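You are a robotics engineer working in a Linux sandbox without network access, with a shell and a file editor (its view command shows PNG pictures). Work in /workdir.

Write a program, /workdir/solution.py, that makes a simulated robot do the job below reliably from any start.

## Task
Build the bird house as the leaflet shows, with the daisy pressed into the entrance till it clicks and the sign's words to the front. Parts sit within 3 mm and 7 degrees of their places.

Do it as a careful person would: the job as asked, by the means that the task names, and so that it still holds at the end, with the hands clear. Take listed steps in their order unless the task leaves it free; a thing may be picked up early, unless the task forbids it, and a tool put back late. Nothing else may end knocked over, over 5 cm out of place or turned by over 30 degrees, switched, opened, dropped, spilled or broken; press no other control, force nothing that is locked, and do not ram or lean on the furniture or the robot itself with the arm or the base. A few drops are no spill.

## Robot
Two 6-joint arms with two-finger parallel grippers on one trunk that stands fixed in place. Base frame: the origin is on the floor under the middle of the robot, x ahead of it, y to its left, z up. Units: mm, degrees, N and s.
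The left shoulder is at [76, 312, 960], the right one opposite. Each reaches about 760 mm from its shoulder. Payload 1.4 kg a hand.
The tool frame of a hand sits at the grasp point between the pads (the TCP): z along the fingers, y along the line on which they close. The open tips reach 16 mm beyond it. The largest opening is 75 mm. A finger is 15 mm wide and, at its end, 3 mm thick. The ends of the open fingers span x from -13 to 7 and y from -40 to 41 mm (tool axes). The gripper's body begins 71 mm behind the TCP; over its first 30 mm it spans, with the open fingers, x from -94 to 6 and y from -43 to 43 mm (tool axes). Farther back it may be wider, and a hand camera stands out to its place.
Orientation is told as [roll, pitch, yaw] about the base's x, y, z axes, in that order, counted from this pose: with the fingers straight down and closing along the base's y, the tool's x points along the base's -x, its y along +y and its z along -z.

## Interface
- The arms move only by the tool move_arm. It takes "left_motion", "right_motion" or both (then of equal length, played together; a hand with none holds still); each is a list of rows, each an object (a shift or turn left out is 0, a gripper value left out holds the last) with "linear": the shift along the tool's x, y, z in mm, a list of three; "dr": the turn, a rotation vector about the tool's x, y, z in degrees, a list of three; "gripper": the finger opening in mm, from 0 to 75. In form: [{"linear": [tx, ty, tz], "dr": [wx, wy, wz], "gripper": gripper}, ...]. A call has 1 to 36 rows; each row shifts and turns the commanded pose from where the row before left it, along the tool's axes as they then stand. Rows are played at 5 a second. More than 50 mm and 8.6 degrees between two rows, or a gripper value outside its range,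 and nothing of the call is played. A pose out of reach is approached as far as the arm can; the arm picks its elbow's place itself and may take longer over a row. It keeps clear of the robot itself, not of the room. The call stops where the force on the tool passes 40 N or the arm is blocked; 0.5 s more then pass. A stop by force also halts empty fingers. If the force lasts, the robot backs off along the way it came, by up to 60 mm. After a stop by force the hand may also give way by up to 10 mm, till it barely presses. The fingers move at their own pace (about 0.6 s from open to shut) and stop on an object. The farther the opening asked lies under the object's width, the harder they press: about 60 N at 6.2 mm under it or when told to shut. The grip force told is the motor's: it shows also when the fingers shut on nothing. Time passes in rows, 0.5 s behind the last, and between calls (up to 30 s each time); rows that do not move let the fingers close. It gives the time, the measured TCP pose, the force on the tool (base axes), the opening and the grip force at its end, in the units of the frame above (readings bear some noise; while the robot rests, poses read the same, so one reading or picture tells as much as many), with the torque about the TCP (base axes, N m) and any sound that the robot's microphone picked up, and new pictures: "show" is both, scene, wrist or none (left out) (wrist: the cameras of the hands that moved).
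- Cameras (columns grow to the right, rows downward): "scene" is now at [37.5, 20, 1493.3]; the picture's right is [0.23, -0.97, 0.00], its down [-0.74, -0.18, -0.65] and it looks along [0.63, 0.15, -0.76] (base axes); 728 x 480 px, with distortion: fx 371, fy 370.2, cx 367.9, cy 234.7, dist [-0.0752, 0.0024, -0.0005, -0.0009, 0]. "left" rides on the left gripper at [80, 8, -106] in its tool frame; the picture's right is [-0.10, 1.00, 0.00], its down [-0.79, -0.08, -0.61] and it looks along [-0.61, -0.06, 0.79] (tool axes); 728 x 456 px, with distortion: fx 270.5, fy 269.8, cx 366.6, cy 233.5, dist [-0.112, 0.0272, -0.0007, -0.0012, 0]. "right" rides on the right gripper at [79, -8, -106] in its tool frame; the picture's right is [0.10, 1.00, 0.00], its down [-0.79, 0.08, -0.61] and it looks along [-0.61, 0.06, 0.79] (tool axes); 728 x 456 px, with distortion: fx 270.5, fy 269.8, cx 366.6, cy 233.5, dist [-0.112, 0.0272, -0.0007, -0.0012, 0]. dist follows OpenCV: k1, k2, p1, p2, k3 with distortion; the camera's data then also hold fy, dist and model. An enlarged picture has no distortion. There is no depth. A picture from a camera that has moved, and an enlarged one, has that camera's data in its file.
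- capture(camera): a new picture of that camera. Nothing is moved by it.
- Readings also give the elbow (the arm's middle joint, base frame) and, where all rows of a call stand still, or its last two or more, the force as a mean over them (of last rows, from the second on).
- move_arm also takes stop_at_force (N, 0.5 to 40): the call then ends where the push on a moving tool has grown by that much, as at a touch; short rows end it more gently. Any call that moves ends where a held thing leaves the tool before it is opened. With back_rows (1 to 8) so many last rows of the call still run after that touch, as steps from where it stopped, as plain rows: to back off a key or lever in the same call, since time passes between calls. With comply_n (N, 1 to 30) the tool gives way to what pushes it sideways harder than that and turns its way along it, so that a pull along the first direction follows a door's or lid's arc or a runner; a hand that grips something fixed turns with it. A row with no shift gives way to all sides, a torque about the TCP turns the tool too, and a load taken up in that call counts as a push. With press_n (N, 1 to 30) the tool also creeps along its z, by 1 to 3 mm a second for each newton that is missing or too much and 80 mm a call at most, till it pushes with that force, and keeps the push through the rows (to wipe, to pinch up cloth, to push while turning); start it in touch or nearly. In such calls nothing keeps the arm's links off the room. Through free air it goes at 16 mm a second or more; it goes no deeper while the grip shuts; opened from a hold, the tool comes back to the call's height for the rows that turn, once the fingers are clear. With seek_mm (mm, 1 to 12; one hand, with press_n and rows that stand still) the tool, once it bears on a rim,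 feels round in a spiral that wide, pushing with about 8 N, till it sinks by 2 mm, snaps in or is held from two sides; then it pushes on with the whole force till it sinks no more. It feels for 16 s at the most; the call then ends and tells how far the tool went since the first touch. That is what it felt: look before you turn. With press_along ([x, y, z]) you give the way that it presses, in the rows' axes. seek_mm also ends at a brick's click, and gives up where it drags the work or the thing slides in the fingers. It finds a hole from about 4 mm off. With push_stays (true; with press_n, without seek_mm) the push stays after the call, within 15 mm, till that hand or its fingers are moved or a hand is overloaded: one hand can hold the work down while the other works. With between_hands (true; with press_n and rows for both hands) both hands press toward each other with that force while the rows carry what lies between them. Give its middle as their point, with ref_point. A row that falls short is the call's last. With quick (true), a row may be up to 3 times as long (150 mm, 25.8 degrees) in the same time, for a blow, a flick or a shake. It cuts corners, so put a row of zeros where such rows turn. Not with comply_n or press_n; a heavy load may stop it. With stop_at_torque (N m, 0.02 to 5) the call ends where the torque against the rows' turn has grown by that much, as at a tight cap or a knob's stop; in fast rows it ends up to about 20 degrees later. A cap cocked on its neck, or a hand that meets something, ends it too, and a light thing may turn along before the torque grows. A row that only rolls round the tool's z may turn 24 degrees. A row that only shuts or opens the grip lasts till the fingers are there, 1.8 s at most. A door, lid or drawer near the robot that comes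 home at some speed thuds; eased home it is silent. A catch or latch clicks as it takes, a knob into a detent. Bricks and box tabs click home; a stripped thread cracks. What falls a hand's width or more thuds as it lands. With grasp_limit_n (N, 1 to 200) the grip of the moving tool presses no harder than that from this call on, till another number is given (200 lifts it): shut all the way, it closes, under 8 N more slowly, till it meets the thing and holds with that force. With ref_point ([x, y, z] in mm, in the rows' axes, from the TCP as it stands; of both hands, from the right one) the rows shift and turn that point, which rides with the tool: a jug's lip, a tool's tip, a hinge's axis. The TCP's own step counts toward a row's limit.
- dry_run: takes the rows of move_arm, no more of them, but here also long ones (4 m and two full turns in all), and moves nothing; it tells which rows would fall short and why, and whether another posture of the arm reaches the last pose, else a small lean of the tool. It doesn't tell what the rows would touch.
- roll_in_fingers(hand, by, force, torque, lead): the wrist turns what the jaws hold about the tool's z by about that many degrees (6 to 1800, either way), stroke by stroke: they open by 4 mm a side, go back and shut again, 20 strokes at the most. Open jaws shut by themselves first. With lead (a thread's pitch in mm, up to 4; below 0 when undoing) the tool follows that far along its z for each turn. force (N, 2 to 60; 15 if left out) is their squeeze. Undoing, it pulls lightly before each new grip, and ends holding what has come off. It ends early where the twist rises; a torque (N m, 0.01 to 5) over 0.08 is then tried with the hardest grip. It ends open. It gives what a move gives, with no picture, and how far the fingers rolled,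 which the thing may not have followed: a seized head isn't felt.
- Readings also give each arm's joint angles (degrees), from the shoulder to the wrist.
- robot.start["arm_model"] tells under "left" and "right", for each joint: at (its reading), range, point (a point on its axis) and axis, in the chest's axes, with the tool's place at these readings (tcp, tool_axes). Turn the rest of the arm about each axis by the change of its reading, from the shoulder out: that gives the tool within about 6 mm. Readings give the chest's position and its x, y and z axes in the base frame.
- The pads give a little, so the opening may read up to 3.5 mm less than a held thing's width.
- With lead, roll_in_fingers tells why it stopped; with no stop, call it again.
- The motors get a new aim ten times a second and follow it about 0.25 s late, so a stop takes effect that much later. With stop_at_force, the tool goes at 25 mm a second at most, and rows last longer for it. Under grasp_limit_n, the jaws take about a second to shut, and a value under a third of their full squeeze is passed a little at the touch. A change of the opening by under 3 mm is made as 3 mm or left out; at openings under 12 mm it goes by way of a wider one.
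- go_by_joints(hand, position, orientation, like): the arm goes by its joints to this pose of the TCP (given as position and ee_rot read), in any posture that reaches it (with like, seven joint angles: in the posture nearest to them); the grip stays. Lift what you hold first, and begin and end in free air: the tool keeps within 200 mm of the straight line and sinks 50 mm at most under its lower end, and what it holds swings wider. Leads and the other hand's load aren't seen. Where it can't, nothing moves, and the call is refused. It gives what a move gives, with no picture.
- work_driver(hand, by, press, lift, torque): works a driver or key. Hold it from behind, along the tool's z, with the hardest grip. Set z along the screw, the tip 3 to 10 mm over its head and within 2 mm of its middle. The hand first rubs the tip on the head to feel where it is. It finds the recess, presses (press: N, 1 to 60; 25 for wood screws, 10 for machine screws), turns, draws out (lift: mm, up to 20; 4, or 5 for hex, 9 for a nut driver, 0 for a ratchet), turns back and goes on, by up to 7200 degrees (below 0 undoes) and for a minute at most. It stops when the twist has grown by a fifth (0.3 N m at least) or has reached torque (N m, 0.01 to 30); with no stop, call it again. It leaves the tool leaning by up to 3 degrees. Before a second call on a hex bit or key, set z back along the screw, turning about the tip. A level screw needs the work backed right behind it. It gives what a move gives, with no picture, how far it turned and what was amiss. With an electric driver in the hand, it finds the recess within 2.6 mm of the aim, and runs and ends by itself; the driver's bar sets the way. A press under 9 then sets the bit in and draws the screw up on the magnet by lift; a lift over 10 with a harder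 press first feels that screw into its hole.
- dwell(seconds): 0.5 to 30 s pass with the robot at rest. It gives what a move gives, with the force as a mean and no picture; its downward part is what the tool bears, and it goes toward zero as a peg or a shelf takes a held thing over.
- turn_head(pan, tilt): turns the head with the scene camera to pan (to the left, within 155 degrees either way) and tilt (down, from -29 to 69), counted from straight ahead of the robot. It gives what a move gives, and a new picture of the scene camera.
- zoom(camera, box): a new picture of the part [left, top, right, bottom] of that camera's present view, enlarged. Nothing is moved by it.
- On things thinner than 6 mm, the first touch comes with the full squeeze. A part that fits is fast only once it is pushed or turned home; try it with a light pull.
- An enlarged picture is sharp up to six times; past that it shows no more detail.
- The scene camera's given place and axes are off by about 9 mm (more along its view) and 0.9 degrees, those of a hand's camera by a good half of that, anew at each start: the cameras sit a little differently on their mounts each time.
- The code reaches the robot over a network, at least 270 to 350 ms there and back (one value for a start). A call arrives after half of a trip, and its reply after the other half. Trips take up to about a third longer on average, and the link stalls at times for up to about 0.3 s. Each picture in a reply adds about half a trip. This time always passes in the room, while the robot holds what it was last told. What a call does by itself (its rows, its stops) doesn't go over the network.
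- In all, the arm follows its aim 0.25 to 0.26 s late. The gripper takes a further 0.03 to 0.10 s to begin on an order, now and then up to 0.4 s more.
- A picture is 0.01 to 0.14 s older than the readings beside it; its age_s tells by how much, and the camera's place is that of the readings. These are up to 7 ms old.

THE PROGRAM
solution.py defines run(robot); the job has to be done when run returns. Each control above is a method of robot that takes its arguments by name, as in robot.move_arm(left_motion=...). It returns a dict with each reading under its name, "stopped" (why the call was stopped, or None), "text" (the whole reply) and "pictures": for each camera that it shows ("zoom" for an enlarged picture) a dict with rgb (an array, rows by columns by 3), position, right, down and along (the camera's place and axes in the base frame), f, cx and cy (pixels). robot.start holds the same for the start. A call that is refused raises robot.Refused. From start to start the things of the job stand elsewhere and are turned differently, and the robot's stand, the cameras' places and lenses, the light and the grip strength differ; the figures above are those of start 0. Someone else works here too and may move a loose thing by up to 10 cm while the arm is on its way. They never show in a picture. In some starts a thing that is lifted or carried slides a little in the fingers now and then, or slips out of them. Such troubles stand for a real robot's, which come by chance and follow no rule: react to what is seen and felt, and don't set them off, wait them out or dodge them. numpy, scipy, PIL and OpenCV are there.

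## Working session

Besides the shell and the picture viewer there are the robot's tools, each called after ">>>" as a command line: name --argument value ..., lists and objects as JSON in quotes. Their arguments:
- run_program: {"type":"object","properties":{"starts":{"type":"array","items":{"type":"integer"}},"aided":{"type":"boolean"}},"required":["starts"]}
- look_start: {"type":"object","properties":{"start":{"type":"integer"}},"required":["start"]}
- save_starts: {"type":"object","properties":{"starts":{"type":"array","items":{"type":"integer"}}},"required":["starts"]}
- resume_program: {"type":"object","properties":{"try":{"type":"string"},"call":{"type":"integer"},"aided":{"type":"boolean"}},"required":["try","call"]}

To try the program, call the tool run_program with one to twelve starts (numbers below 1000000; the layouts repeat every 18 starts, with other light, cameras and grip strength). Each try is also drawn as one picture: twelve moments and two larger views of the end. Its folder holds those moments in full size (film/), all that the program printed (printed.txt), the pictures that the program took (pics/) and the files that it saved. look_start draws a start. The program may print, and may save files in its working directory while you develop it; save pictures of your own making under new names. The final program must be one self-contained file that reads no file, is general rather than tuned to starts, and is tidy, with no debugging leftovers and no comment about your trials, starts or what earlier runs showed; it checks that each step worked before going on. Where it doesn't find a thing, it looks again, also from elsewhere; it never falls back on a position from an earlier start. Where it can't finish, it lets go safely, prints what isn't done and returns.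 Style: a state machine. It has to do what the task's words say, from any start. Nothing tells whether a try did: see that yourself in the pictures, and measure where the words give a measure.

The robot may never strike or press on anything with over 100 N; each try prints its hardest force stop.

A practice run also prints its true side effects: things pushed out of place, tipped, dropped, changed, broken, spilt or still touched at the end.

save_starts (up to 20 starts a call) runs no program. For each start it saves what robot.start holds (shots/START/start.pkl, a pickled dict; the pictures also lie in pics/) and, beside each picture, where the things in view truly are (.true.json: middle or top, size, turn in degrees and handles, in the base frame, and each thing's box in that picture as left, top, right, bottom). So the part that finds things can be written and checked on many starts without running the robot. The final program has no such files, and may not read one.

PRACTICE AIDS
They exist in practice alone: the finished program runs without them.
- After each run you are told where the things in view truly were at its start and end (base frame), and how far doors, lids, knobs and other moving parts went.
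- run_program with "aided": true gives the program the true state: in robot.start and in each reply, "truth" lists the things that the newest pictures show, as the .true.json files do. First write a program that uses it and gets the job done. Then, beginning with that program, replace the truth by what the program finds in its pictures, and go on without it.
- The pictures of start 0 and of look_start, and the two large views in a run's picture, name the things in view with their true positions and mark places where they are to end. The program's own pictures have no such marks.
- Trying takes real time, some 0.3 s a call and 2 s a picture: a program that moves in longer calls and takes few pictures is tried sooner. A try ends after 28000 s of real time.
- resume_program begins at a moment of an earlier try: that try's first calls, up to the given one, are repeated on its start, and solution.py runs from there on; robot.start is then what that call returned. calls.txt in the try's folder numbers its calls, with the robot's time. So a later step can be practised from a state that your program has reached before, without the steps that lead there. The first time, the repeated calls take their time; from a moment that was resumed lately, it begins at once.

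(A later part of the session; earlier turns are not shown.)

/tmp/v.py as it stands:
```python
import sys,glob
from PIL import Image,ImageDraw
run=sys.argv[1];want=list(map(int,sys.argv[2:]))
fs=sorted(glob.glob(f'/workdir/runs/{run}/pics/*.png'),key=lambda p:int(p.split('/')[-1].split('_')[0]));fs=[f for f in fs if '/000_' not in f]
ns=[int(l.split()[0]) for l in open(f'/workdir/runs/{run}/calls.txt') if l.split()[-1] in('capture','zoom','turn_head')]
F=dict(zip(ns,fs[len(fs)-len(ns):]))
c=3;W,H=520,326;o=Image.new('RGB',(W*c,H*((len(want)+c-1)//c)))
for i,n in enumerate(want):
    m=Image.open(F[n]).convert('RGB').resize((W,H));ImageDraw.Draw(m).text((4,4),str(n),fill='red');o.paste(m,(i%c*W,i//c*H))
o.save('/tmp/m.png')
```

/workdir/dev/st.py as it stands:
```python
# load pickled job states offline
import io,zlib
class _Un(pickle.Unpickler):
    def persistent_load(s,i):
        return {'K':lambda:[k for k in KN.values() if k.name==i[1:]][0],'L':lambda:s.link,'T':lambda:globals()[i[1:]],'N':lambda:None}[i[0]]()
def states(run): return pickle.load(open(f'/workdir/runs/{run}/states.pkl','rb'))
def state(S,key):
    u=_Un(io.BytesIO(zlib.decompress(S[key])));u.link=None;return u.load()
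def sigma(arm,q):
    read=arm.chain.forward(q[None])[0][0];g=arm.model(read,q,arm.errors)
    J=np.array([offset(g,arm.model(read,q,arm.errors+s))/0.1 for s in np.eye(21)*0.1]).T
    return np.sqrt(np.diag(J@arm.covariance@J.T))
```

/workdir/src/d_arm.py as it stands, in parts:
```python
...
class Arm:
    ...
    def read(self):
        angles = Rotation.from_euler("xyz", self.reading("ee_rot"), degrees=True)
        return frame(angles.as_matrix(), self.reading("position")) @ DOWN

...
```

```bash
cd /workdir && sed -n 1,30p src/f_scene.py; sed -n 90,255p src/f_scene.py; sed -n 318,490p src/f_scene.py
```

```text
# ---------------------------------------------------------------- what stands where

MAP_STEP, MAP_LEVEL = 3.0, 753.0
MAP_CORNER = np.array([130.0, -720.0])
MAP = np.stack(np.meshgrid(np.arange(MAP_CORNER[0], 860, MAP_STEP), np.arange(MAP_CORNER[1], 720, MAP_STEP),
                           [MAP_LEVEL]), -1)[:, :, 0]
BASES = {"plate": PLATE, **BOARDS}
SURE = 0.47  # the share of its edges that has to show for a thing to count as seen
TOLERANCE = 2.7  # how far a part may be seen off its place


def nearest_twin(kind, pose, wanted):
    return min((pose @ twin for twin in kind.twins), key=lambda twin: norm(rotvec(inv(twin) @ wanted)))


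def flat_plate(pose):
    return standing(*pose[:2, 3], PLATE_TOP, yaw_of(pose))


def seated(kind, slot, seat):
    """Whether a part is in its slot. What sways is set right afterwards, so it may be farther off."""
    middle = shift(kind.shape.middle)
    miss = offset(nearest_twin(kind, slot, seat) @ middle, seat @ middle)
    return norm(miss[:3] / ((4.5, 12, 4) if kind in CROWN else TOLERANCE)) < 1 and norm(miss[3:]) < 6.3


class Chart:
    """A view laid flat on the table, in which things are looked for by their colour and size."""
    """A part of the kit. Once built in, it has a step of the leaflet and a seat on the plate.

    A loose one has a pose, if that is known, and the shift out that frees it; last is where it was last seen.
    """

    def __init__(self, kind):
        self.kind, self.pose, self.step, self.seat = kind, None, None, None
        self.out, self.held, self.last = Z * RISE, False, None

    def lose(self, last):
        self.pose, self.step, self.out, self.held, self.last = None, None, Z * RISE, False, last


class Place:
    """Where a part can be put: a slot on a base, with the step of the leaflet that this does, if any."""

    def __init__(self, scene, base, slot, sink, step=None, guides=(), cost=0.0):
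        self.base, self.slot, self.sink, self.step, self.guides, self.cost = base, slot, sink, step, guides, cost
        self.pose = scene.bases[base] @ slot
        self.out = self.pose[:3, 2] * (sink + HOVER) if sink else Z * RISE


class Scene:
    """The plate, the boards and the parts, as the head's camera shows them."""

    def __init__(self, link):
        self.link, self.bases, self.parts = link, {}, [Part(step.kind) for step in STEPS]
        self.mounting, self.pans, self.view, self.chart = np.eye(4), [0, 18, -18], None, None
        self.origin = np.zeros(3)  # where the robot stands, in the frame of the head's camera

    @property
    def middle(self):
        return (self.bases["left"][:3, 3] + self.bases["right"][:3, 3]) / 2

    @property
    def scenery(self):
        return SCENERY, shift(*self.middle[:2], 0)

    @property
    def stand(self):
        return STAND, shift(self.origin)

    def built(self, step):
        return next((part for part in self.parts if part.step == step), None)

    def pose_of(self, part, plate=None):
        return part.pose if part.step is None else (self.bases["plate"] if plate is None else plate) @ part.seat

    def standing(self, *but):
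        return [part for part in self.parts if part not in but and not part.held and self.pose_of(part) is not None]

    def cover(self, *but, plate=None):
        """What may hide things from a camera."""
        return ([(part.kind.shape, self.pose_of(part, plate)) for part in self.standing(*but)]
                + [(BASES[name], plate if name == "plate" and plate is not None else pose)
                   for name, pose in self.bases.items() if name not in but])

    def obstacles(self, *but):
        return ([TABLE, self.stand, self.scenery]
                + [(BASES[name], pose) for name, pose in self.bases.items() if name not in but]
                + [(part.kind.solid, self.pose_of(part)) for part in self.standing(*but)])

    def house(self, *but):
        """The built-in parts as one shape on the plate."""
        return Shape([solid.moved(part.seat) for part in self.standing(*but) if part.step is not None
                      for solid in part.kind.shape.solids])

    def nearest_base(self, point):
        return min(self.bases, key=lambda name: BASES[name].distance(self.bases[name], [point])[0])

    def base_under(self, point):
        return next((name for name, pose in self.bases.items()
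                     if BASES[name].solids[0].holds(apply(inv(pose), [point])[:, :2])[0]), None)

    def ground(self, point):
        """The height of the plate, board or table under a point."""
        name = self.base_under(point)
        return self.bases[name][2, 3] if name else TABLE_TOP

    def move_bases(self, poses):
        """Notes new poses of bases; the loose parts on them go along."""
        for part in self.standing():
            if part.step is None and (name := self.base_under(part.pose[:3, 3])) in poses:
                part.pose = poses[name] @ inv(self.bases[name]) @ part.pose
        self.bases = {**self.bases, **poses}

    def grounded(self, kind, pose, eye):
        """The pose, shifted along the line of sight till the part rests on what is under it."""
        points = apply(pose, kind.shape.points)
        lowest = points[:, 2].min()
        foot = points[points[:, 2] < lowest + 1].mean(0)
        return shift((eye - foot) * (self.ground(foot) - lowest) / (eye - foot)[2]) @ pose

    def close_view(self, shape, pose, margin=10):
        view = self.link.enlarge("scene", self.view, apply(inv(self.view.pose) @ pose, shape.points), margin)
        view.pose = self.view.pose
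        return view

    def survey(self):
        """Brings all places up to date; the arms have to be out of the way."""
        first, before = not self.bases, self.chart
        self.view = View(self.link.call("turn_head", pan=self.pans[0], tilt=52)["pictures"]["scene"])
        self.view.pose = self.view.pose @ self.mounting
        if first:
            self.gauge()
        self.find_bases(Chart(self.view), 6.0 if first else 0.3)
        if first:
            self.level()
        self.chart = Chart(self.view)
        changes = None if before is None else self.chart.changes(before)
        for part in self.standing():
            if part.step is None and changes is not None:
                mask = self.chart.mask([(part.kind.solid, part.pose)])
                if (changes * mask).sum() > 0.1 * mask.sum():
                    self.confirm(part)
        self.find_in_holders()
        for part in self.missing():
            self.find_in_slot(part) or self.hunt(part, self.chart, changes, self.close_view)
        self.inspect(changes)

    def missing(self):
        return [part for part in self.parts if self.pose_of(part) is None and not part.held]

    def inspect(self, changes):
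        """Makes sure that the built-in parts are in their seats; one that shows elsewhere is loose again."""
        built = [part for part in self.standing() if part.step is not None and part.kind is not A_DAISY]
        view = built and self.close_view(self.house(), self.bases["plate"], 12)
        for part in built:
            pose, step, seen = self.pose_of(part), part.step, self.measure(part, view)
            if seen.support < 0.4 and seen.shown > 20:
                part.lose(pose)
                if not (self.find_in_slot(part) or self.hunt(part, self.chart, changes, self.close_view)):
                    part.step = step

    def measure(self, part, view):
        """Sights a built-in part. If it has swayed or leans, that is its seat from now on."""
        kind, pose, cover = part.kind, self.pose_of(part), self.cover(part)
        slot = nearest_twin(kind, self.slot(part.step).pose, pose)
        seen = other = locate([view], kind.shape, pose, np.array(kind.wobble) * 2, None, cover, pose)
        if kind in CROWN:
            other = locate([view], kind.shape, slot, (4, 4, 0.3, 1, 1.5, 3), ((6, 0.5), (12, 0.5), *[None] * 4),
                           cover, slot)
        elif kind is A_POST and seen.support < 0.8 and seen.shown > 20:
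            other = locate([view], kind.shape, slot, (1, 1, 1, 4, 4, 4), (None, None, None, (6, 0.5), (6, 0.5), None),
                           cover, slot)
        if other.support > max(0.55, seen.support + (-0.1 if kind in CROWN else 0.12)):
            part.seat = inv(self.bases["plate"]) @ other.pose
            return other
        return seen

    def askew(self, strictness):
        """The built-in parts that have to be set right, each with the motion that does it."""
        plate, found = self.bases.get("plate"), []
        crown = [part for part in self.standing() if part.step is not None and part.kind in CROWN]
        sways = [STEPS[part.step].slot[:2, 3] - part.seat[:2, 3] for part in crown]
        if self.built(ROOF_STEP) and norm(sways).max() > strictness:
            found.append((self.built(ROOF_STEP), plate @ shift(*np.mean(sways, 0), 0) @ inv(plate)))
        for post in filter(None, map(self.built, range(len(POST_HOLES)))):
            slot = nearest_twin(A_POST, STEPS[post.step].slot, post.seat)
            if not seated(A_POST, slot, post.seat):
                found.append((post, plate @ slot @ inv(plate @ post.seat)))
        return found

    def find_bases(self, chart, height_spread):
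        spread, bases = (8, 8, height_spread, height_spread / 6, height_spread / 6, 5), dict(self.bases)
        for name, shape in BASES.items():
        fit.refine((5, 3, 2, 2))
        self.remount(inv(tilted(fit.value)))
        self.bases = {name: moved(fit.value, k) for k, name in enumerate(names)}

    def sight(self, part, view, guesses, lean=0.5, doubt=1.0):
        return locate([view], part.kind.shape, guesses, (5 * doubt, 5 * doubt, lean + 0.5, lean, lean, 8),
                      across(view, guesses, 7 * doubt, 1, 9, 3), self.cover(part))

    def confirm(self, part):
        seen = self.sight(part, self.close_view(part.kind.shape, part.pose), part.pose)
        if seen.support > SURE:
            part.pose = seen.pose
        else:
            part.lose(part.pose)

    def home(self):
        """Where the plate is best built on: between the boards, facing the robot, within easy reach of both arms."""
        x, y = np.clip(self.origin[:2] + (430, 30), self.middle[:2] - (85, 28), self.middle[:2] + (85, 28))
        return standing(x, y, PLATE_TOP, -90)

    def astray(self):
        """How far the plate is from home, in multiples of what does not matter."""
        return np.abs(offset(self.home(), self.bases["plate"]) / (12, 12, 9, 9, 9, 6)).max()

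    def way_home(self):
        """The plate's poses on its way home; it makes wide turns midway between the boards."""
        plate, home, (x, y, _) = self.bases["plate"], self.home(), self.middle
        swing, path = wrap(yaw_of(home) - yaw_of(plate)), [plate]

        def slide(place):
            way = (place - path[-1][:3, 3]) * (1, 1, 0)
            path.extend([shift(way * share) @ path[-1] for share in np.linspace(0, 1, 1 + round(norm(way) / 12))[1:]])

        if abs(swing) > 30:
            slide(np.array([np.clip(home[0, 3], x - 50, x + 40), y, 0]))
        path += [path[-1] @ turn(Z * swing * share) for share in np.linspace(0, 1, 1 + round(abs(swing) / 5))[1:]]
        slide(home[:3, 3])
        return path

    def open_steps(self):
        return [step for step in range(len(STEPS)) if self.built(step) is None]

    def slot(self, step):
        kind, slot, guides = STEPS[step]
        return Place(self, "plate", slot, kind.sink, step, guides)

    def holders(self, kind, *but):
        """The places in those of a kind's holders that hold no part."""
        places = [Place(self, side, shift(place), size[2] if kind.sink > 50 else kind.sink)
                  for side in BOARDS for other, place, size in HOLDERS[side] if other is kind]
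        return [place for place in places if self.vacant(place, *but)]

    def vacant(self, place, *but):
        return all(norm((place.pose - self.pose_of(part))[:3, 3]) > 10 for part in self.standing(*but))

    def sockets(self, part, goal):
        """Where a part can be stood up on its way to its goal: holders, and the open slots of its kind."""
        kind = part.kind
        slots = [self.slot(step) for step in self.open_steps() if STEPS[step].kind is kind]
        slots = [slot for slot in slots if kind is A_BIRD or not slot.guides and slot.step != goal.step]
        return [Place(self, place.base, place.slot @ turn(Z * yaw), place.sink, None, place.guides, 2)
                for place in self.holders(kind, part) + slots if self.vacant(place, part)
                for yaw in range(0, 360 // len(kind.twins), 45 if kind is A_BIRD else 180)]

    def busy_spots(self):
        """Where the next step needs room: at its slot, and where the parts for it are or were last seen."""
        step = self.open_steps()[0]
        poses = [part.last if part.pose is None else part.pose for part in self.parts
                 if part.kind is STEPS[step].kind and part.step is None]
        return np.array([pose[:3, 3] for pose in [self.slot(step).pose, *poses] if pose is not None])

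    def rests(self, part):
        """Where a part can be laid down: near the plate if it is needed next, and else out of the way."""
        kind, places = part.kind, []
        needed = kind is STEPS[self.open_steps()[0]].kind
        spots, liking = (self.bases["plate"][None, :3, 3], -0.03) if needed else (self.busy_spots(), 0.3)
        for name, rest, yaw in itertools.product(BASES if needed else BOARDS, kind.rests, range(0, 360, 45)):
            if kind in (A_POST, A_BIRD) and rest[2, 2] > 0.9:
                continue
            base, (top, *holders) = self.bases[name], BASES[name].solids
            room = Room(self.obstacles(part, name) + [(holder, base) for holder in map(hull, holders)])
            slots = np.array([standing(x, y, 0, yaw) @ rest for x, y in grid((110, 27.5), (110, 27.5))])
            inside = (np.abs(placed(kind.balls, slots)[..., :2]) < top.outline.max(0) - 5).all((1, 2))
            outlines = placed(kind.balls, base @ slots) * (1, 1, 0, 0)
            low, high = (room.gap(outlines + (0, 0, base[2, 3] + z, radius)) for z, radius in ((10, 0), (70, 20)))
            away = norm((base @ slots)[:, None, :2, 3] - spots[:, :2]).min(1)
            merit = np.where(inside & (low > 8), low + high / 2 + liking * away, -np.inf)
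            if np.isfinite(merit.max()):
                places.append(Place(self, name, slots[merit.argmax()], 0, cost=4 if needed else 12 - merit.max() / 12))
        return places

    def find_in_holders(self):
        """Looks for each missing part in a vacant holder: in the nearest to where it was last seen."""
        guessed = []
        for part in self.missing():
            if poses := [place.pose for place in self.holders(part.kind)]:
                part.pose = min(poses, key=lambda pose: 0 if part.last is None else norm((pose - part.last)[:3, 3]))
                guessed.append(part)
        for part in guessed:
            guesses = [part.pose @ turn(Z * yaw) for yaw in range(0, 360 if part.kind is A_BIRD else 1, 15)]
            best = self.sight(part, self.close_view(part.kind.shape, part.pose), guesses)
            part.pose = best.pose if best.support > SURE else None

    def find_in_slot(self, part):
        """Looks for a part in the open slot at which it was last seen. Tells whether it is there, seated or not."""
        kind = part.kind
        for place in map(self.slot, self.open_steps() if part.last is not None else ()):
            if STEPS[place.step].kind is kind and norm((place.pose - part.last)[:3, 3]) < 25:
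                guesses = [place.pose @ nudge((0, 0, height, x, y, 0)) for height in {0, min(kind.sink, 11), kind.sink}
                           for x, y in grid((12, 12), (12, 12))]
                view = self.close_view(kind.shape, place.pose, 14)
                seen = locate([view], kind.shape, place.pose, np.array(kind.wobble) * 2, None, self.cover(part))
                if seen.support < 0.6:
                    seen = self.sight(part, view, guesses, 6)
                if seen.support > SURE:
                    self.settle(part, place, inv(self.bases["plate"]) @ seen.pose)
                    return True
        return False

    def settle(self, part, place, seat):
        """Notes where a part stands on a base. It is built in if it sits right, but the daisy only by its click."""
        part.pose, part.out = self.bases[place.base] @ seat, place.out
        if place.step is not None and part.kind is not A_DAISY and seated(part.kind, place.slot, seat):
            part.step, part.seat = place.step, seat

    def hunt(self, part, chart, changes, close_view):
        """Looks for a part everywhere, in all the ways in which it can lie. Tells whether it is found."""
        kind = part.kind
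        side = "left" if any(holder[0] is kind for holder in HOLDERS["left"]) else "right"
        near = self.bases[side][:2, 3] if part.last is None else part.last[:2, 3]
        poses = [standing(*near, MAP_LEVEL, yaw) @ rest for rest in kind.rests
                 for yaw in range(0, 360 // len(kind.twins) if abs(rest[2, 2]) > 0.9 else 360, 15)]
        free = 1 - chart.mask([(p.kind.solid, self.pose_of(p)) for p in self.standing()] + [self.scenery])
        free *= np.abs(MAP[..., 1] - self.middle[1]) < 580
        likeness, best = chart.likeness(kind.colour) * free, Sighting(None, SURE, 0)
        enough = 0.55 if part.last is None else 0.8
        for likeness in ([] if changes is None else [(likeness + 0.3 * free) * changes]) + [likeness]:
            for group in chart.likely(likeness, kind.patch, poses):
                if best.support < enough:
                    guesses = [self.grounded(kind, pose, chart.eye) for pose in group[:48]]
                    view = close_view(kind.shape, guesses[0], 14)
                    best = better(best, self.sight_loose(part, view, guesses, enough), 0)
        part.pose = best.pose
        return best.pose is not None

    def sight_loose(self, part, view, guesses, enough):
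        """Fits a part that rests flat or, if that does not fit well enough, propped up on something."""
        kind, eye = part.kind, view.pose[:3, 3]
        flat = self.grounded(kind, self.sight(part, view, guesses, 0.3).pose, eye)
        seen = better(self.sight(part, view, flat, 0.3), self.sight(part, view, guesses, 4))
        if 0.25 < seen.support < enough:
            seen = better(seen, self.sight(part, view, guesses, 2, 2.5))
            for pose, yaw in ((flat, 0), (seen.pose, 0), (seen.pose, 180)):
                leans = [about(apply(pose, kind.patch.middle), turn(lean) @ turn(Z * yaw)) @ pose
                         for lean in grid((20, 10), (20, 10), None)]
                guesses = [self.grounded(kind, lean, eye) for lean in leans]
                seen = better(seen, self.sight(part, view, guesses, 4, 1.8), 0.03)
        return seen
```

```bash
cd /workdir && time python dev/t102.py 2>&1 | tail -60; cat runs/052_start1013/printed.txt; sed -n 395,520p runs/052_start1013/calls.txt | cut -c1-110 | awk '{print $1,$2,$3,$NF}' | tr '\n' ';' | cut -c1-4000
```

```text
grasp 40 [-8.1 -0.  91.6]
   old 437 ['0.43/79', '0.42/79', '0.80/75'] [-0.1  0.3  0.4  0.1 10.2  0. ] has slid in the fingers
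   old 446 ['0.50/75', '0.51/75', '0.73/77'] [-3.2  0.   1.1 -0.1 17.6  0.1] has slid in the fingers
   old 455 ['0.68/79', '0.69/83', '0.78/88'] [-10.3   0.4  -8.7   0.1  18.1  -0.1] has slid in the fingers
   old 463 ['0.84/82', '0.86/80'] [-10.2   0.5  -8.7   0.1  18.3  -0.2] 
   old 467 ['0.84/82', '0.87/82'] [-10.    0.5  -8.7   0.2  18.4  -0.2] 
   old 474 ['0.85/83', '0.86/82'] [-10.    0.5  -8.7   0.2  18.4  -0.1] 
   old 479 ['0.85/83', '0.86/82'] [-10.3   0.5  -8.7   0.2  18.3  -0.2] 
   new 437 ['0.43/79', '0.42/79', '0.80/75', '0.80/75'] [-0.1  0.3  0.4  0.1 10.2  0. ] has slid in the fingers
   new 446 ['0.50/75', '0.51/75', '0.73/77', '0.77/78'] [-3.7  0.2 -1.3  0.  16.1 -0. ] 
   new 455 ['0.71/80', '0.72/80', '0.78/88', '0.80/88'] [-9.7  0.1 -5.1  0.  19.7 -0. ] has slid in the fingers
   new 463 ['0.88/83', '0.88/83'] [-9.8  0.1 -5.1  0.1 19.7 -0. ] 
   new 467 ['0.88/83', '0.88/83'] [-9.7  0.1 -5.1  0.1 19.7 -0. ] 
   new 474 ['0.89/83', '0.89/83'] [-9.7  0.1 -5.1  0.1 19.7 -0. ] 
   new 479 ['0.89/83', '0.89/83'] [-9.8  0.1 -5.1  0.1 19.7 -0. ] 
grasp 50 [-4.6  0.  92.9]
   old 437 ['0.44/73', '0.44/73', '0.54/77'] [0. 0. 0. 0. 0. 0.] is not to be seen in the fingers
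   old 446 ['0.28/73', '0.29/73', '0.51/70'] [-2.5  0.1  0.5 -0.4 24.8 -0.5] has slid in the fingers
   old 455 ['0.48/72', '0.49/72', '0.43/83'] [-2.5 -0.1  0.5 -0.5 24.7 -0.6] 
   old 463 ['0.51/68', '0.51/68', '0.60/83'] [-2.5 -0.2  0.5 -0.5 24.7 -0.6] 
   old 467 ['0.54/69', '0.54/69'] [-2.4 -0.1  0.4 -0.5 24.8 -0.7] 
   old 474 ['0.54/69', '0.55/69'] [-2.6 -0.2  0.5 -0.5 24.7 -0.7] 
   old 479 ['0.52/69', '0.53/69'] [-2.5 -0.1  0.5 -0.5 24.7 -0.8] 
   new 437 ['0.44/73', '0.44/73', '0.54/77', '0.55/73'] [0. 0. 0. 0. 0. 0.] is not to be seen in the fingers
   new 446 ['0.28/73', '0.29/73', '0.51/70', '0.43/78'] [-2.5  0.1  0.5 -0.4 24.8 -0.5] has slid in the fingers
   new 455 ['0.48/72', '0.49/72', '0.43/83', '0.53/77'] [-7.7 -0.1 -5.5 -0.4 17.2 -0.4] has slid in the fingers
   new 463 ['0.54/73', '0.58/73', '0.39/66', '0.58/73'] [-6.4 -0.2 -5.7 -0.4 17.3 -0.4] 
   new 467 ['0.56/74', '0.58/73'] [-7.4 -0.1 -5.5 -0.4 17.2 -0.4] 
   new 474 ['0.56/74', '0.58/73'] [-7.6 -0.1 -5.5 -0.3 17.2 -0.4] 
   new 479 ['0.56/74', '0.57/73'] [-7.4 -0.1 -5.5 -0.4 17.2 -0.4] 
grasp 50 [-16.6   0.   90.9]
   old 437 ['0.46/67', '0.52/71', '0.52/70'] [-1.4 -0.1 -0.1 -0.3 -0.1 -0.2] 
   old 446 ['0.41/67', '0.52/67', '0.44/66'] [ 1.2 -0.2  0.1 -0.4  0.1 -0.6] 
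   old 455 ['0.46/69', '0.47/69', '0.43/76'] [0. 0. 0. 0. 0. 0.] is not to be seen in the fingers
   old 463 ['0.38/66', '0.46/66', '0.44/67'] [0. 0. 0. 0. 0. 0.] is not to be seen in the fingers
   old 467 ['0.43/67', '0.44/67', '0.44/66'] [0. 0. 0. 0. 0. 0.] is not to be seen in the fingers
   old 474 ['0.46/67', '0.51/66'] [ 0.9 -0.2  0.1 -0.2  0.1 -0.5] 
   old 479 ['0.43/67', '0.43/67', '0.46/71'] [0. 0. 0. 0. 0. 0.] is not to be seen in the fingers
   new 437 ['0.46/67', '0.52/71', '0.52/70', '0.55/67'] [-1.4 -0.1 -0.1 -0.3 -0.1 -0.2] 
   new 446 ['0.41/67', '0.52/67', '0.44/66', '0.56/72'] [ 1.2 -0.2  0.1 -0.4  0.1 -0.6] 
   new 455 ['0.46/69', '0.47/69', '0.43/76', '0.44/77'] [0. 0. 0. 0. 0. 0.] is not to be seen in the fingers
   new 463 ['0.38/66', '0.46/66', '0.44/67', '0.52/73'] [-6.3 -0.  -7.4 -0.3  9.1 -0.3] has slid in the fingers
   new 467 ['0.56/74', '0.56/74'] [-6.3  0.  -7.4 -0.4  9.  -0.6] 
   new 474 ['0.55/74', '0.54/74'] [-6.3  0.  -7.4 -0.4  9.  -0.6] 
   new 479 ['0.55/74', '0.53/74'] [-6.2  0.  -7.4 -0.4  9.  -0.7] 
grasp 50 [-7.4 -0.  90.9]
   old 437 ['0.33/69', '0.32/69', '0.69/76'] [-3.2  0.1  0.8 -0.  22.2  0.1] has slid in the fingers
   old 446 ['0.56/76', '0.55/76', '0.74/76'] [-3.8  0.1  0.8  0.  25.6 -0. ] 
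   old 455 ['0.69/79', '0.70/79', '0.77/88'] [-4.2  0.3  0.9  0.2 25.7 -0.4] 
   old 463 ['0.75/76', '0.75/76', '0.88/80'] [-10.7   0.1  -2.5   0.1  29.4  -0. ] has slid in the fingers
   old 467 ['0.87/83', '0.87/83'] [-10.9   0.1  -2.4   0.1  29.5  -0. ] 
   old 474 ['0.88/83', '0.88/83'] [-10.9   0.1  -2.4   0.   29.5  -0. ] 
   old 479 ['0.88/83', '0.88/83'] [-10.9   0.1  -2.4   0.1  29.5  -0. ] 
   new 437 ['0.33/69', '0.32/69', '0.69/76', '0.47/82'] [-3.2  0.1  0.8 -0.  22.2  0.1] has slid in the fingers
   new 446 ['0.56/76', '0.55/76', '0.74/76', '0.78/77'] [-4.6  0.   1.3 -0.  26.6 -0. ] 
   new 455 ['0.71/79', '0.71/79', '0.79/88', '0.80/87'] [-11.1   0.   -1.6  -0.   30.   -0. ] has slid in the fingers
   new 463 ['0.89/82', '0.88/82'] [-11.2  -0.   -1.6   0.   30.1  -0. ] 
   new 467 ['0.88/82', '0.88/82'] [-11.1   0.   -1.6   0.   30.   -0. ] 
   new 474 ['0.88/83', '0.88/83'] [-11.1  -0.   -1.6   0.   30.    0. ] 
   new 479 ['0.88/82', '0.89/83'] [-11.2   0.   -1.6   0.   30.1  -0. ] 
Setback: the side wall is not to be seen in its place.
Setback: the side wall is not to be seen in the fingers.
Setback: the side wall has slid in the fingers.
Setback: the side wall has slid in the fingers.
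Setback: the side wall is not to be seen in its place.
Setback: the side wall cannot be brought to its place.
Setback: the side wall cannot be brought to its place.
Setback: the side wall cannot be brought to its place.
Setback: the side wall cannot be brought to its place.
Setback: the side wall cannot be brought to its place.
Not done: side wall, plain gable, entrance gable, daisy, sign, fence, fence, roof, bird.
395 736.7 s move_arm;396 738.7 s move_arm;397 740.0 s move_arm;398 742.5 s move_arm;399 743.5 s move_arm;400 744.8 s move_arm;401 747.2 s move_arm;402 755.5 s move_arm;403 758.3 s move_arm;404 759.7 s turn_head;405 760.2 s zoom;406 761.1 s zoom;407 761.7 s zoom;408 771.2 s move_arm;409 774.5 s move_arm;410 774.8 s capture;411 775.5 s zoom;412 777.4 s move_arm;413 779.5 s move_arm;414 780.7 s move_arm;415 783.4 s move_arm;416 784.6 s move_arm;417 787.1 s move_arm;418 795.4 s move_arm;419 798.2 s move_arm;420 799.6 s turn_head;421 800.1 s zoom;422 801.3 s zoom;423 801.9 s zoom;424 802.5 s zoom;425 803.1 s zoom;426 803.7 s zoom;427 813.0 s move_arm;428 815.4 s move_arm;429 815.8 s capture;430 816.7 s zoom;431 818.6 s move_arm;432 820.6 s move_arm;433 821.7 s move_arm;434 823.0 s move_arm;435 827.0 s move_arm;436 828.9 s move_arm;437 829.3 s capture;438 829.8 s zoom;439 839.3 s move_arm;440 841.6 s move_arm;441 842.9 s turn_head;442 843.5 s zoom;443 844.8 s zoom;444 853.2 s move_arm;445 855.5 s move_arm;446 855.9 s capture;447 856.4 s zoom;448 865.8 s move_arm;449 868.0 s move_arm;450 869.4 s turn_head;451 869.9 s zoom;452 871.2 s zoom;453 879.7 s move_arm;454 881.6 s move_arm;455 881.9 s capture;456 882.5 s zoom;457 891.9 s move_arm;458 894.0 s move_arm;459 895.3 s turn_head;460 895.9 s zoom;461 897.1 s zoom;462 905.8 s move_arm;463 906.1 s capture;464 906.6 s zoom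;465 909.6 s move_arm;466 911.2 s move_arm;467 911.6 s capture;468 912.1 s zoom;469 913.9 s move_arm;470 915.6 s move_arm;471 916.8 s move_arm;472 918.8 s move_arm;473 920.5 s move_arm;474 920.8 s capture;475 921.4 s zoom;476 923.8 s move_arm;477 925.6 s move_arm;478 927.3 s move_arm;479 927.7 s capture;480 928.2 s zoom;481 930.5 s move_arm;482 931.7 s move_arm;483 933.1 s move_arm;484 934.4 s move_arm;485 935.6 s move_arm;486 937.3 s move_arm;487 938.6 s move_arm;488 941.0 s move_arm;489 941.4 s capture;490 941.9 s zoom;491 942.9 s capture;492 943.4 s zoom;493 951.1 s move_arm;494 952.5 s turn_head;495 953.0 s zoom;496 954.1 s zoom;497 954.9 s zoom;498 958.9 s zoom;499 963.3 s zoom;500 967.3 s zoom;501 968.3 s zoom;502 972.5 s zoom;503 976.4 s zoom;504 980.0 s zoom;505 981.0 s zoom;506 986.2 s move_arm;507 986.5 s capture;508 987.3 s zoom;509 989.6 s move_arm;510 990.6 s move_arm;511 991.7 s move_arm;512 993.7 s move_arm;513 994.8 s move_arm;514 996.1 s move_arm;515 997.1 s move_arm;516 998.3 s move_arm;517 999.4 s move_arm;518 1001.1 s move_arm;519 1003.2 s move_arm;520 1009.0 s move_arm;
real	1m38.927s
user	1m37.287s
sys	0m0.529s
```

```bash
cd /workdir && cat dev/t94.py | head -50; grep -n "A_WALL\|PANELS\|CROWN =" src/c_parts.py src/e_plan.py; grep -n "def better" -A8 src/b_vision.py; grep -n "def locate" -A32 src/b_vision.py | head -80
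```

```text
exec(open('/workdir/dev/rp.py').read())
import inspect,textwrap
src=open('/workdir/src/g_hand.py').read()
def variant(name,*pairs):
    m=re.search(r'    def '+name+r'\(.*?\n\n    (def|#)',src,re.S).group(0);m=textwrap.dedent(m[:m.rindex('\n\n')])
    for a,b in pairs: assert a in m,a;m=m.replace(a,b)
    d={};exec(m,globals(),d);return d[name]
_l=locate;LAST=[]
def locate(*a,**k): r=_l(*a,**k);LAST.append(r);return r
if __name__=='__main__':
  V={'now':variant('sight_held'),'lean2':variant('sight_held',('(4, 0.7, 2 * depth, lean, 4, lean)','(4, 0.7, 2 * depth, max(lean,2), 4, max(lean,2))'),('0.75):','0.87):')),
   'near2':variant('sight_held',('4 if kind.rolls else 0.8','4 if kind.rolls else 2'))}
  for run,lo,hi in [('047_start242',438,457),('038_start148',381,420),('039_start157',340,380),('042_start220',319,360),('042_start212',376,410),('038_start147',347,420),('042_start222',411,440),('042_start219',402,440)]:
    R=Rec(run)
    for j,h,views,n in R.places():
        if lo<n<hi and h.part.kind in PANELS:
            fh=h.first_hold;s=f'{run} {n} {h.part.kind.name[:5]}'
            for name,f in V.items():
                h.first_hold=fh;LAST.clear()
                try: f(h,views)
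                except Trouble as t: s+=' T'
                s+=f' | {name} {max(x.support for x in LAST):.2f} {offset(inv(h.taken_by.hand),h.hold).round(1)}'
            h.first_hold=fh;print(s,flush=True)
src/c_parts.py:157:A_WALL = Kind("side wall", WALL, hull(block(71, 4, 0, 100)), GREEN, 2,
src/c_parts.py:194:PANELS = (A_WALL, A_GABLE, AN_ENTRANCE)
src/c_parts.py:195:CROWN = (A_ROOF, A_BIRD)  # these sway along the ridge with the loose gables that carry them
src/c_parts.py:204:    Step(A_WALL, standing(42, 22, 0, 90), (2, 0)), Step(A_WALL, standing(-42, 22, 0, 90), (3, 1)),
src/c_parts.py:213:           + [(A_WALL, (x, -20, 0), (73, 5, 20)) for x in (65, -65)]
206:def better(likely, other, margin=0.1):
207-    """The likelier of two sightings, unless the other fits clearly better."""
208-    return other if other.support > likely.support + margin else likely
209-
210-
211-def across(view, pose, reach, step, swing, turn_step):
212-    """The span of shifts across the line of sight to a pose, and of turns about the upright."""
213-    along = np.abs(np.reshape(pose, (-1, 4, 4))[0, :3, 3] - view.pose[:3, 3]).argmax()
214-    return *[None if axis == along else (reach, step) for axis in range(3)], None, None, (swing, turn_step)
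183:def locate(views, shape, guesses, spread, span=None, cover=(), axes=None):
184-    """Fits a shape near a guessed pose, or near the best of several.
185-
186-    It shifts and turns in the given axes, or else about its middle. The span is the grid that is searched in the
187-    first view; further views add detail.
188-    """
189-    def begin(guess):
190-        pivot = shift(apply(guess, shape.middle)) if axes is None else axes
191-        local = inv(pivot) @ guess
192-        fit = Fit([(views[0], shape, lambda v: pivot @ nudge(v) @ local, cover)], spread)
193-        return fit.search(trials, 2.0) if span else fit
194-
195-    def finish(fit):
196-        fit.refine((10, 7, 5, 3, 2) if span else (5, 3, 2))
197-        fit.items = [(view, *fit.items[0][1:]) for view in views]
198-        fit.refine((5, 3, 2, 2) if len(views) > 1 else (2,))
199-        return Sighting(fit.items[0][2](fit.value), fit.support, fit.shown)
200-
201-    trials = grid(*span) if span else None
202-    fits = sorted(map(begin, np.reshape(guesses, (-1, 4, 4))), key=lambda fit: -fit.merit)
203-    return max(map(finish, fits[:4]), key=lambda seen: seen.support)
204-
205-
206-def better(likely, other, margin=0.1):
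207-    """The likelier of two sightings, unless the other fits clearly better."""
208-    return other if other.support > likely.support + margin else likely
209-
210-
211-def across(view, pose, reach, step, swing, turn_step):
212-    """The span of shifts across the line of sight to a pose, and of turns about the upright."""
213-    along = np.abs(np.reshape(pose, (-1, 4, 4))[0, :3, 3] - view.pose[:3, 3]).argmax()
214-    return *[None if axis == along else (reach, step) for axis in range(3)], None, None, (swing, turn_step)
215-
--
217:def locate_widely(view, shape, pose, doubt, cover):
218-    """Fits a plate or a board that may be 40 mm and 6 degrees from the pose, times the doubt."""
219-    spread = np.array((20, 20, 12, 4, 4, 5)) * doubt
220-    guesses = [shift(step * doubt) @ pose for step in grid((28, 28), (28, 28), (12, 12))]
221-    seen = locate([view], shape, guesses, spread, across(view, pose, *np.array((14, 2, 6, 2)) * doubt), cover)
222-    if seen.support > 0.8:
223-        return seen
224-    guesses = [seen.pose @ nudge(step * doubt) for step in grid(None, None, (6, 6), (3, 3), (3, 3), None)]
225-    return better(seen, locate([view], shape, guesses, spread / 2, across(view, pose, 6, 1, 3, 1), cover), 0)
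```

```bash
cd /workdir && (timeout 60 python - <<'E'
src0=open('/workdir/dev/t102.py').read().split("    new=variant")[0]
exec(src0)
E
) 2>&1 | tail -20; sed -n 150,165p src/c_parts.py; python /tmp/v.py 052_start1013 429 430 437 438 463 464 490 497
```

```text
hand in slot [-10.01   3.14 129.19  -2.97 150.53  -1.85]
hand in slot [ -0.05   4.51 228.12  -1.24 139.86   0.73]
(np.float64(0.5095212501511094), np.float64(66.80700433261931), 30, array([-3. ,  0. , 87.2])) 0.9843869079427974
(np.float64(0.44732372973333223), np.float64(71.98279035477555), 40, array([-3.9,  0. , 86.6])) 0.999990900546698
(np.float64(0.4698122161566569), np.float64(70.62850217885213), 30, array([-3. ,  0. , 94.2])) 0.9843869079427974
(np.float64(0.5031922199405584), np.float64(76.04633624916768), 40, array([-3.9,  0. , 93.6])) 0.999990900546698
(np.float64(0.4289284847107), np.float64(70.39099586629253), 50, array([-4.6,  0. , 85.9])) 0.985210675657299
(np.float64(0.37210800550902473), np.float64(68.98282521494228), 30, array([-15. ,   0. ,  92.2])) 0.9843869079427974
(np.float64(0.7504377303654284), np.float64(74.8828251970875), 30, array([-9. , -0. , 92.2])) 0.9843869079427974
(np.float64(0.514496309345795), np.float64(70.24433638005485), 40, array([-15.9,   0. ,  91.6])) 0.999990900546698
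(np.float64(0.4023760184073936), np.float64(79.57451512292513), 40, array([-8.1, -0. , 91.6])) 0.999990900546698
(np.float64(0.45126495444310744), np.float64(73.29557244420415), 50, array([-4.6,  0. , 92.9])) 0.985210675657299
(np.float64(0.48756576896096177), np.float64(67.90052510443735), 50, array([-16.6,   0. ,  90.9])) 0.985210675657299
(np.float64(0.32049306109391473), np.float64(69.20664463840292), 50, array([-7.4, -0. , 90.9])) 0.985210675657299
            + grasps((0, 0, 112), 90, 4, 6, 4.2, turns) + tip_grasps((0, 0, 112), 71, 4, 4, turns))


A_POST = Kind("post", POST, hull(block(20, 20, 0, 100), block(12, 12, -11, 0)), WHITE, 4,
              lying(10, 50, (90,)) + [shift(0, 0, 11)], [(0, 0, -11)], 11, (0.5, 0.5), PEG_WOBBLE,
              grasps((0, 0, 80), 90, 20, 3, turns=(0,)) + grasps((0, 0, 80), 90, 20, 11, 2, (0,)),
              rough=[g for spare in (4, 14) for g in grasps_along(range(8, 95, 14), 20, 20, (0,), spare)])
A_WALL = Kind("side wall", WALL, hull(block(71, 4, 0, 100)), GREEN, 2,
              lying(2, 50, (90,)), PANEL_MOUTH, 100, (1.3, 0.45), PANEL_WOBBLE,
              grasps((0, 0, 90), 0, 71, 9, 0, (0,), range(-60, 61, 5)) + grasps((0, 0, 82), 90, 4, 6, 4, (0,))
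              + grasps((0, 0, 89), 90, 4, 6, 4.4, (0,)) + grasps((-12, 0, 87), 90, 4, 6, 4.8)
              + tip_grasps((0, 0, 85), 71, 4, 4, (0,)), push=4, rough=grasps_along(range(10, 95, 14), 71, 4, (0,)))
A_GABLE = Kind("plain gable", GABLE, GABLE_SOLID, GREEN, 2,
               lying(2, 70, (90,)), PANEL_MOUTH, 100, (1.3, 0.45), PANEL_WOBBLE, gable_grasps((0,)), push=4,
               rough=grasps_along(range(10, 110, 14), 71, 4, (0,)))
AN_ENTRANCE = Kind("entrance gable", ENTRANCE, GABLE_SOLID, GREEN, 1,
```

View /tmp/m.png

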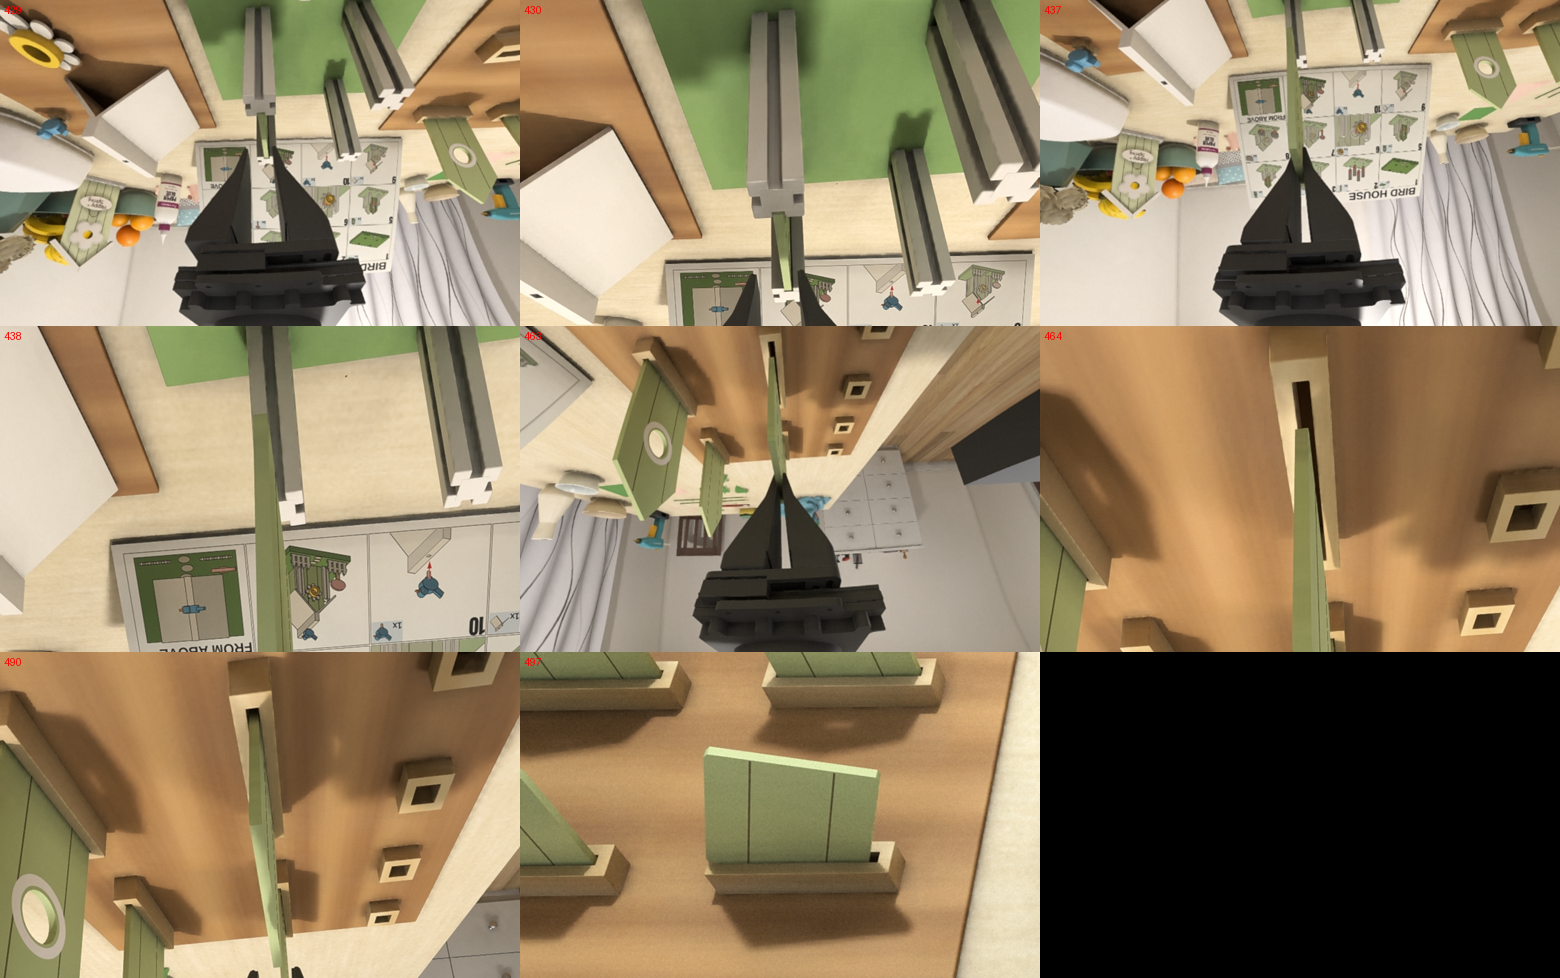

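```bash
cd /workdir && cat dev/rp.py | head -70; python /tmp/v.py 052_start1013 420 421 422 423 424 425 426 405 406 407; sed -n 360,396p runs/052_start1013/calls.txt | awk '{print $1,$2,$NF}' | tr '\n' ';'
```

```text
# replay harness: job states with the recorded pictures and readings
exec(open('/workdir/dev/dv.py').read());exec(open('/workdir/dev/probe.py').read().split('_locate=')[0]);exec(open('/workdir/dev/st.py').read())
class Rec:
    def __init__(s,run):
        s.run=run;s.S,s.PL=states(run);s.lines={}
        s.notes={};n=0
        for l in open(f'/workdir/runs/{run}/spy.txt'):
            if l.startswith('#'): s.notes.setdefault(n,[]).append(l[1:].strip())
            else: n=int(l.split()[0]);s.lines[n]=l
        fs=sorted(glob.glob(f'/workdir/runs/{run}/pics/*.png'),key=lambda p:int(p.split('/')[-1].split('_')[0]));fs=[f for f in fs if '/000_' not in f]
        ns=[n for n,l in s.lines.items() if l.split()[1] in ('capture','zoom','turn_head')]
        s.files=dict(zip(ns,fs[len(fs)-len(ns):]));s.keys=list(s.S)
    def job(s,key,n=None):
        j=state(s.S,key);link=type('L',(),{})();link.latest={}
        for o in (j,j.scene,*j.hands): o.link=link
        s.at(j,key[0] if n is None else n);return j
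    def at(s,j,n):
        for h in j.hands:
            ps=[p for p in s.PL if p[1]==h.name and p[0]<=n]
            if not ps:
                if f'{h.name}_position' not in j.link.latest:
                    T=h.chain.forward(h.parking)[0][0]
                    j.link.latest.update({f'{h.name}_position':T[:3,3],f'{h.name}_ee_rot':Rotation.from_matrix((T@DOWN)[:3,:3]).as_euler('xyz',degrees=True),f'{h.name}_joint angles':np.insert(h.parking[0],2,0),f'{h.name}_finger_gap':75})
                continue
            p=ps[-1];gap=float(re.search(r'gap=([\d.]+)',s.lines[p[0]]).group(1))
            j.link.latest.update({f'{h.name}_position':p[3][:3,3],f'{h.name}_ee_rot':Rotation.from_matrix((p[3]@DOWN)[:3,:3]).as_euler('xyz',degrees=True),f'{h.name}_joint angles':np.insert(p[4],2,0),f'{h.name}_finger_gap':gap})
    def view(s,hand,n):
        v=load(s.files[n]);v.pose=hand.pose@hand.mount;v.call=n;return v
    def places(s):
        """(job, hand, views, call) of every look at a held part and its place"""
        for k,key in enumerate(s.keys):
            if key[1] in('carry','insert'):
                end=s.keys[k+1][0] if k+1<len(s.keys) else 10**6
                ns=[n for n in range(key[0]+1,min(end,max(s.lines))+1) if n in s.files and n+1 in s.files and n-1 not in s.files]
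                if ns: j=s.job(key)
                for n in ns:
                    s.at(j,n);h=j.plan.arm
                    yield j,h,[s.view(h,n),s.view(h,n+1)],n+1
RUNS=['028_start21','028_start25','028_start4','028_start44','028_start6','029_start11','029_start12','029_start21','029_start25','029_start4','029_start5']
def inspections(R):
    """(job before the survey with its new bases, the house's view, call)"""
    L=pickle.load(open(f'/workdir/runs/{R.run}/log.pkl','rb'))
    for k,key in enumerate(R.keys[:-1]):
        if key[1]=='survey' and R.keys[k+1][1]=='choose':
            j=R.job(key);after=state(R.S,R.keys[k+1])
            if not any(p.step is not None for p in j.scene.parts): continue
            j.scene.bases=after.scene.bases
            for p,q in zip(j.scene.parts,after.scene.parts):
                if p.step is None: p.pose,p.step,p.seat=q.pose,q.step,q.seat
            es=[e for e in L if key[0]<e[0]<=R.keys[k+1][0] and e[6] is not None]
            if es:
                v=load(R.files[es[0][2][0][0]]);v.pose=es[0][2][0][1];yield j,v,es[0][0]
360 655.5 move_arm;361 658.0 move_arm;362 666.2 move_arm;363 669.1 move_arm;364 670.4 turn_head;365 671.0 zoom;366 672.0 zoom;367 672.6 zoom;368 673.3 zoom;369 674.9 zoom;370 676.1 zoom;371 677.4 zoom;372 678.5 zoom;373 688.7 move_arm;374 691.8 move_arm;375 692.1 capture;376 692.9 zoom;377 694.7 move_arm;378 696.8 move_arm;379 697.8 move_arm;380 699.1 move_arm;381 701.5 move_arm;382 702.8 move_arm;383 705.3 move_arm;384 713.5 move_arm;385 716.4 move_arm;386 717.7 turn_head;387 718.3 zoom;388 719.5 zoom;389 720.1 zoom;390 720.8 zoom;391 730.7 move_arm;392 733.8 move_arm;393 734.1 capture;394 734.9 zoom;395 736.7 move_arm;396 738.7 move_arm;
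```

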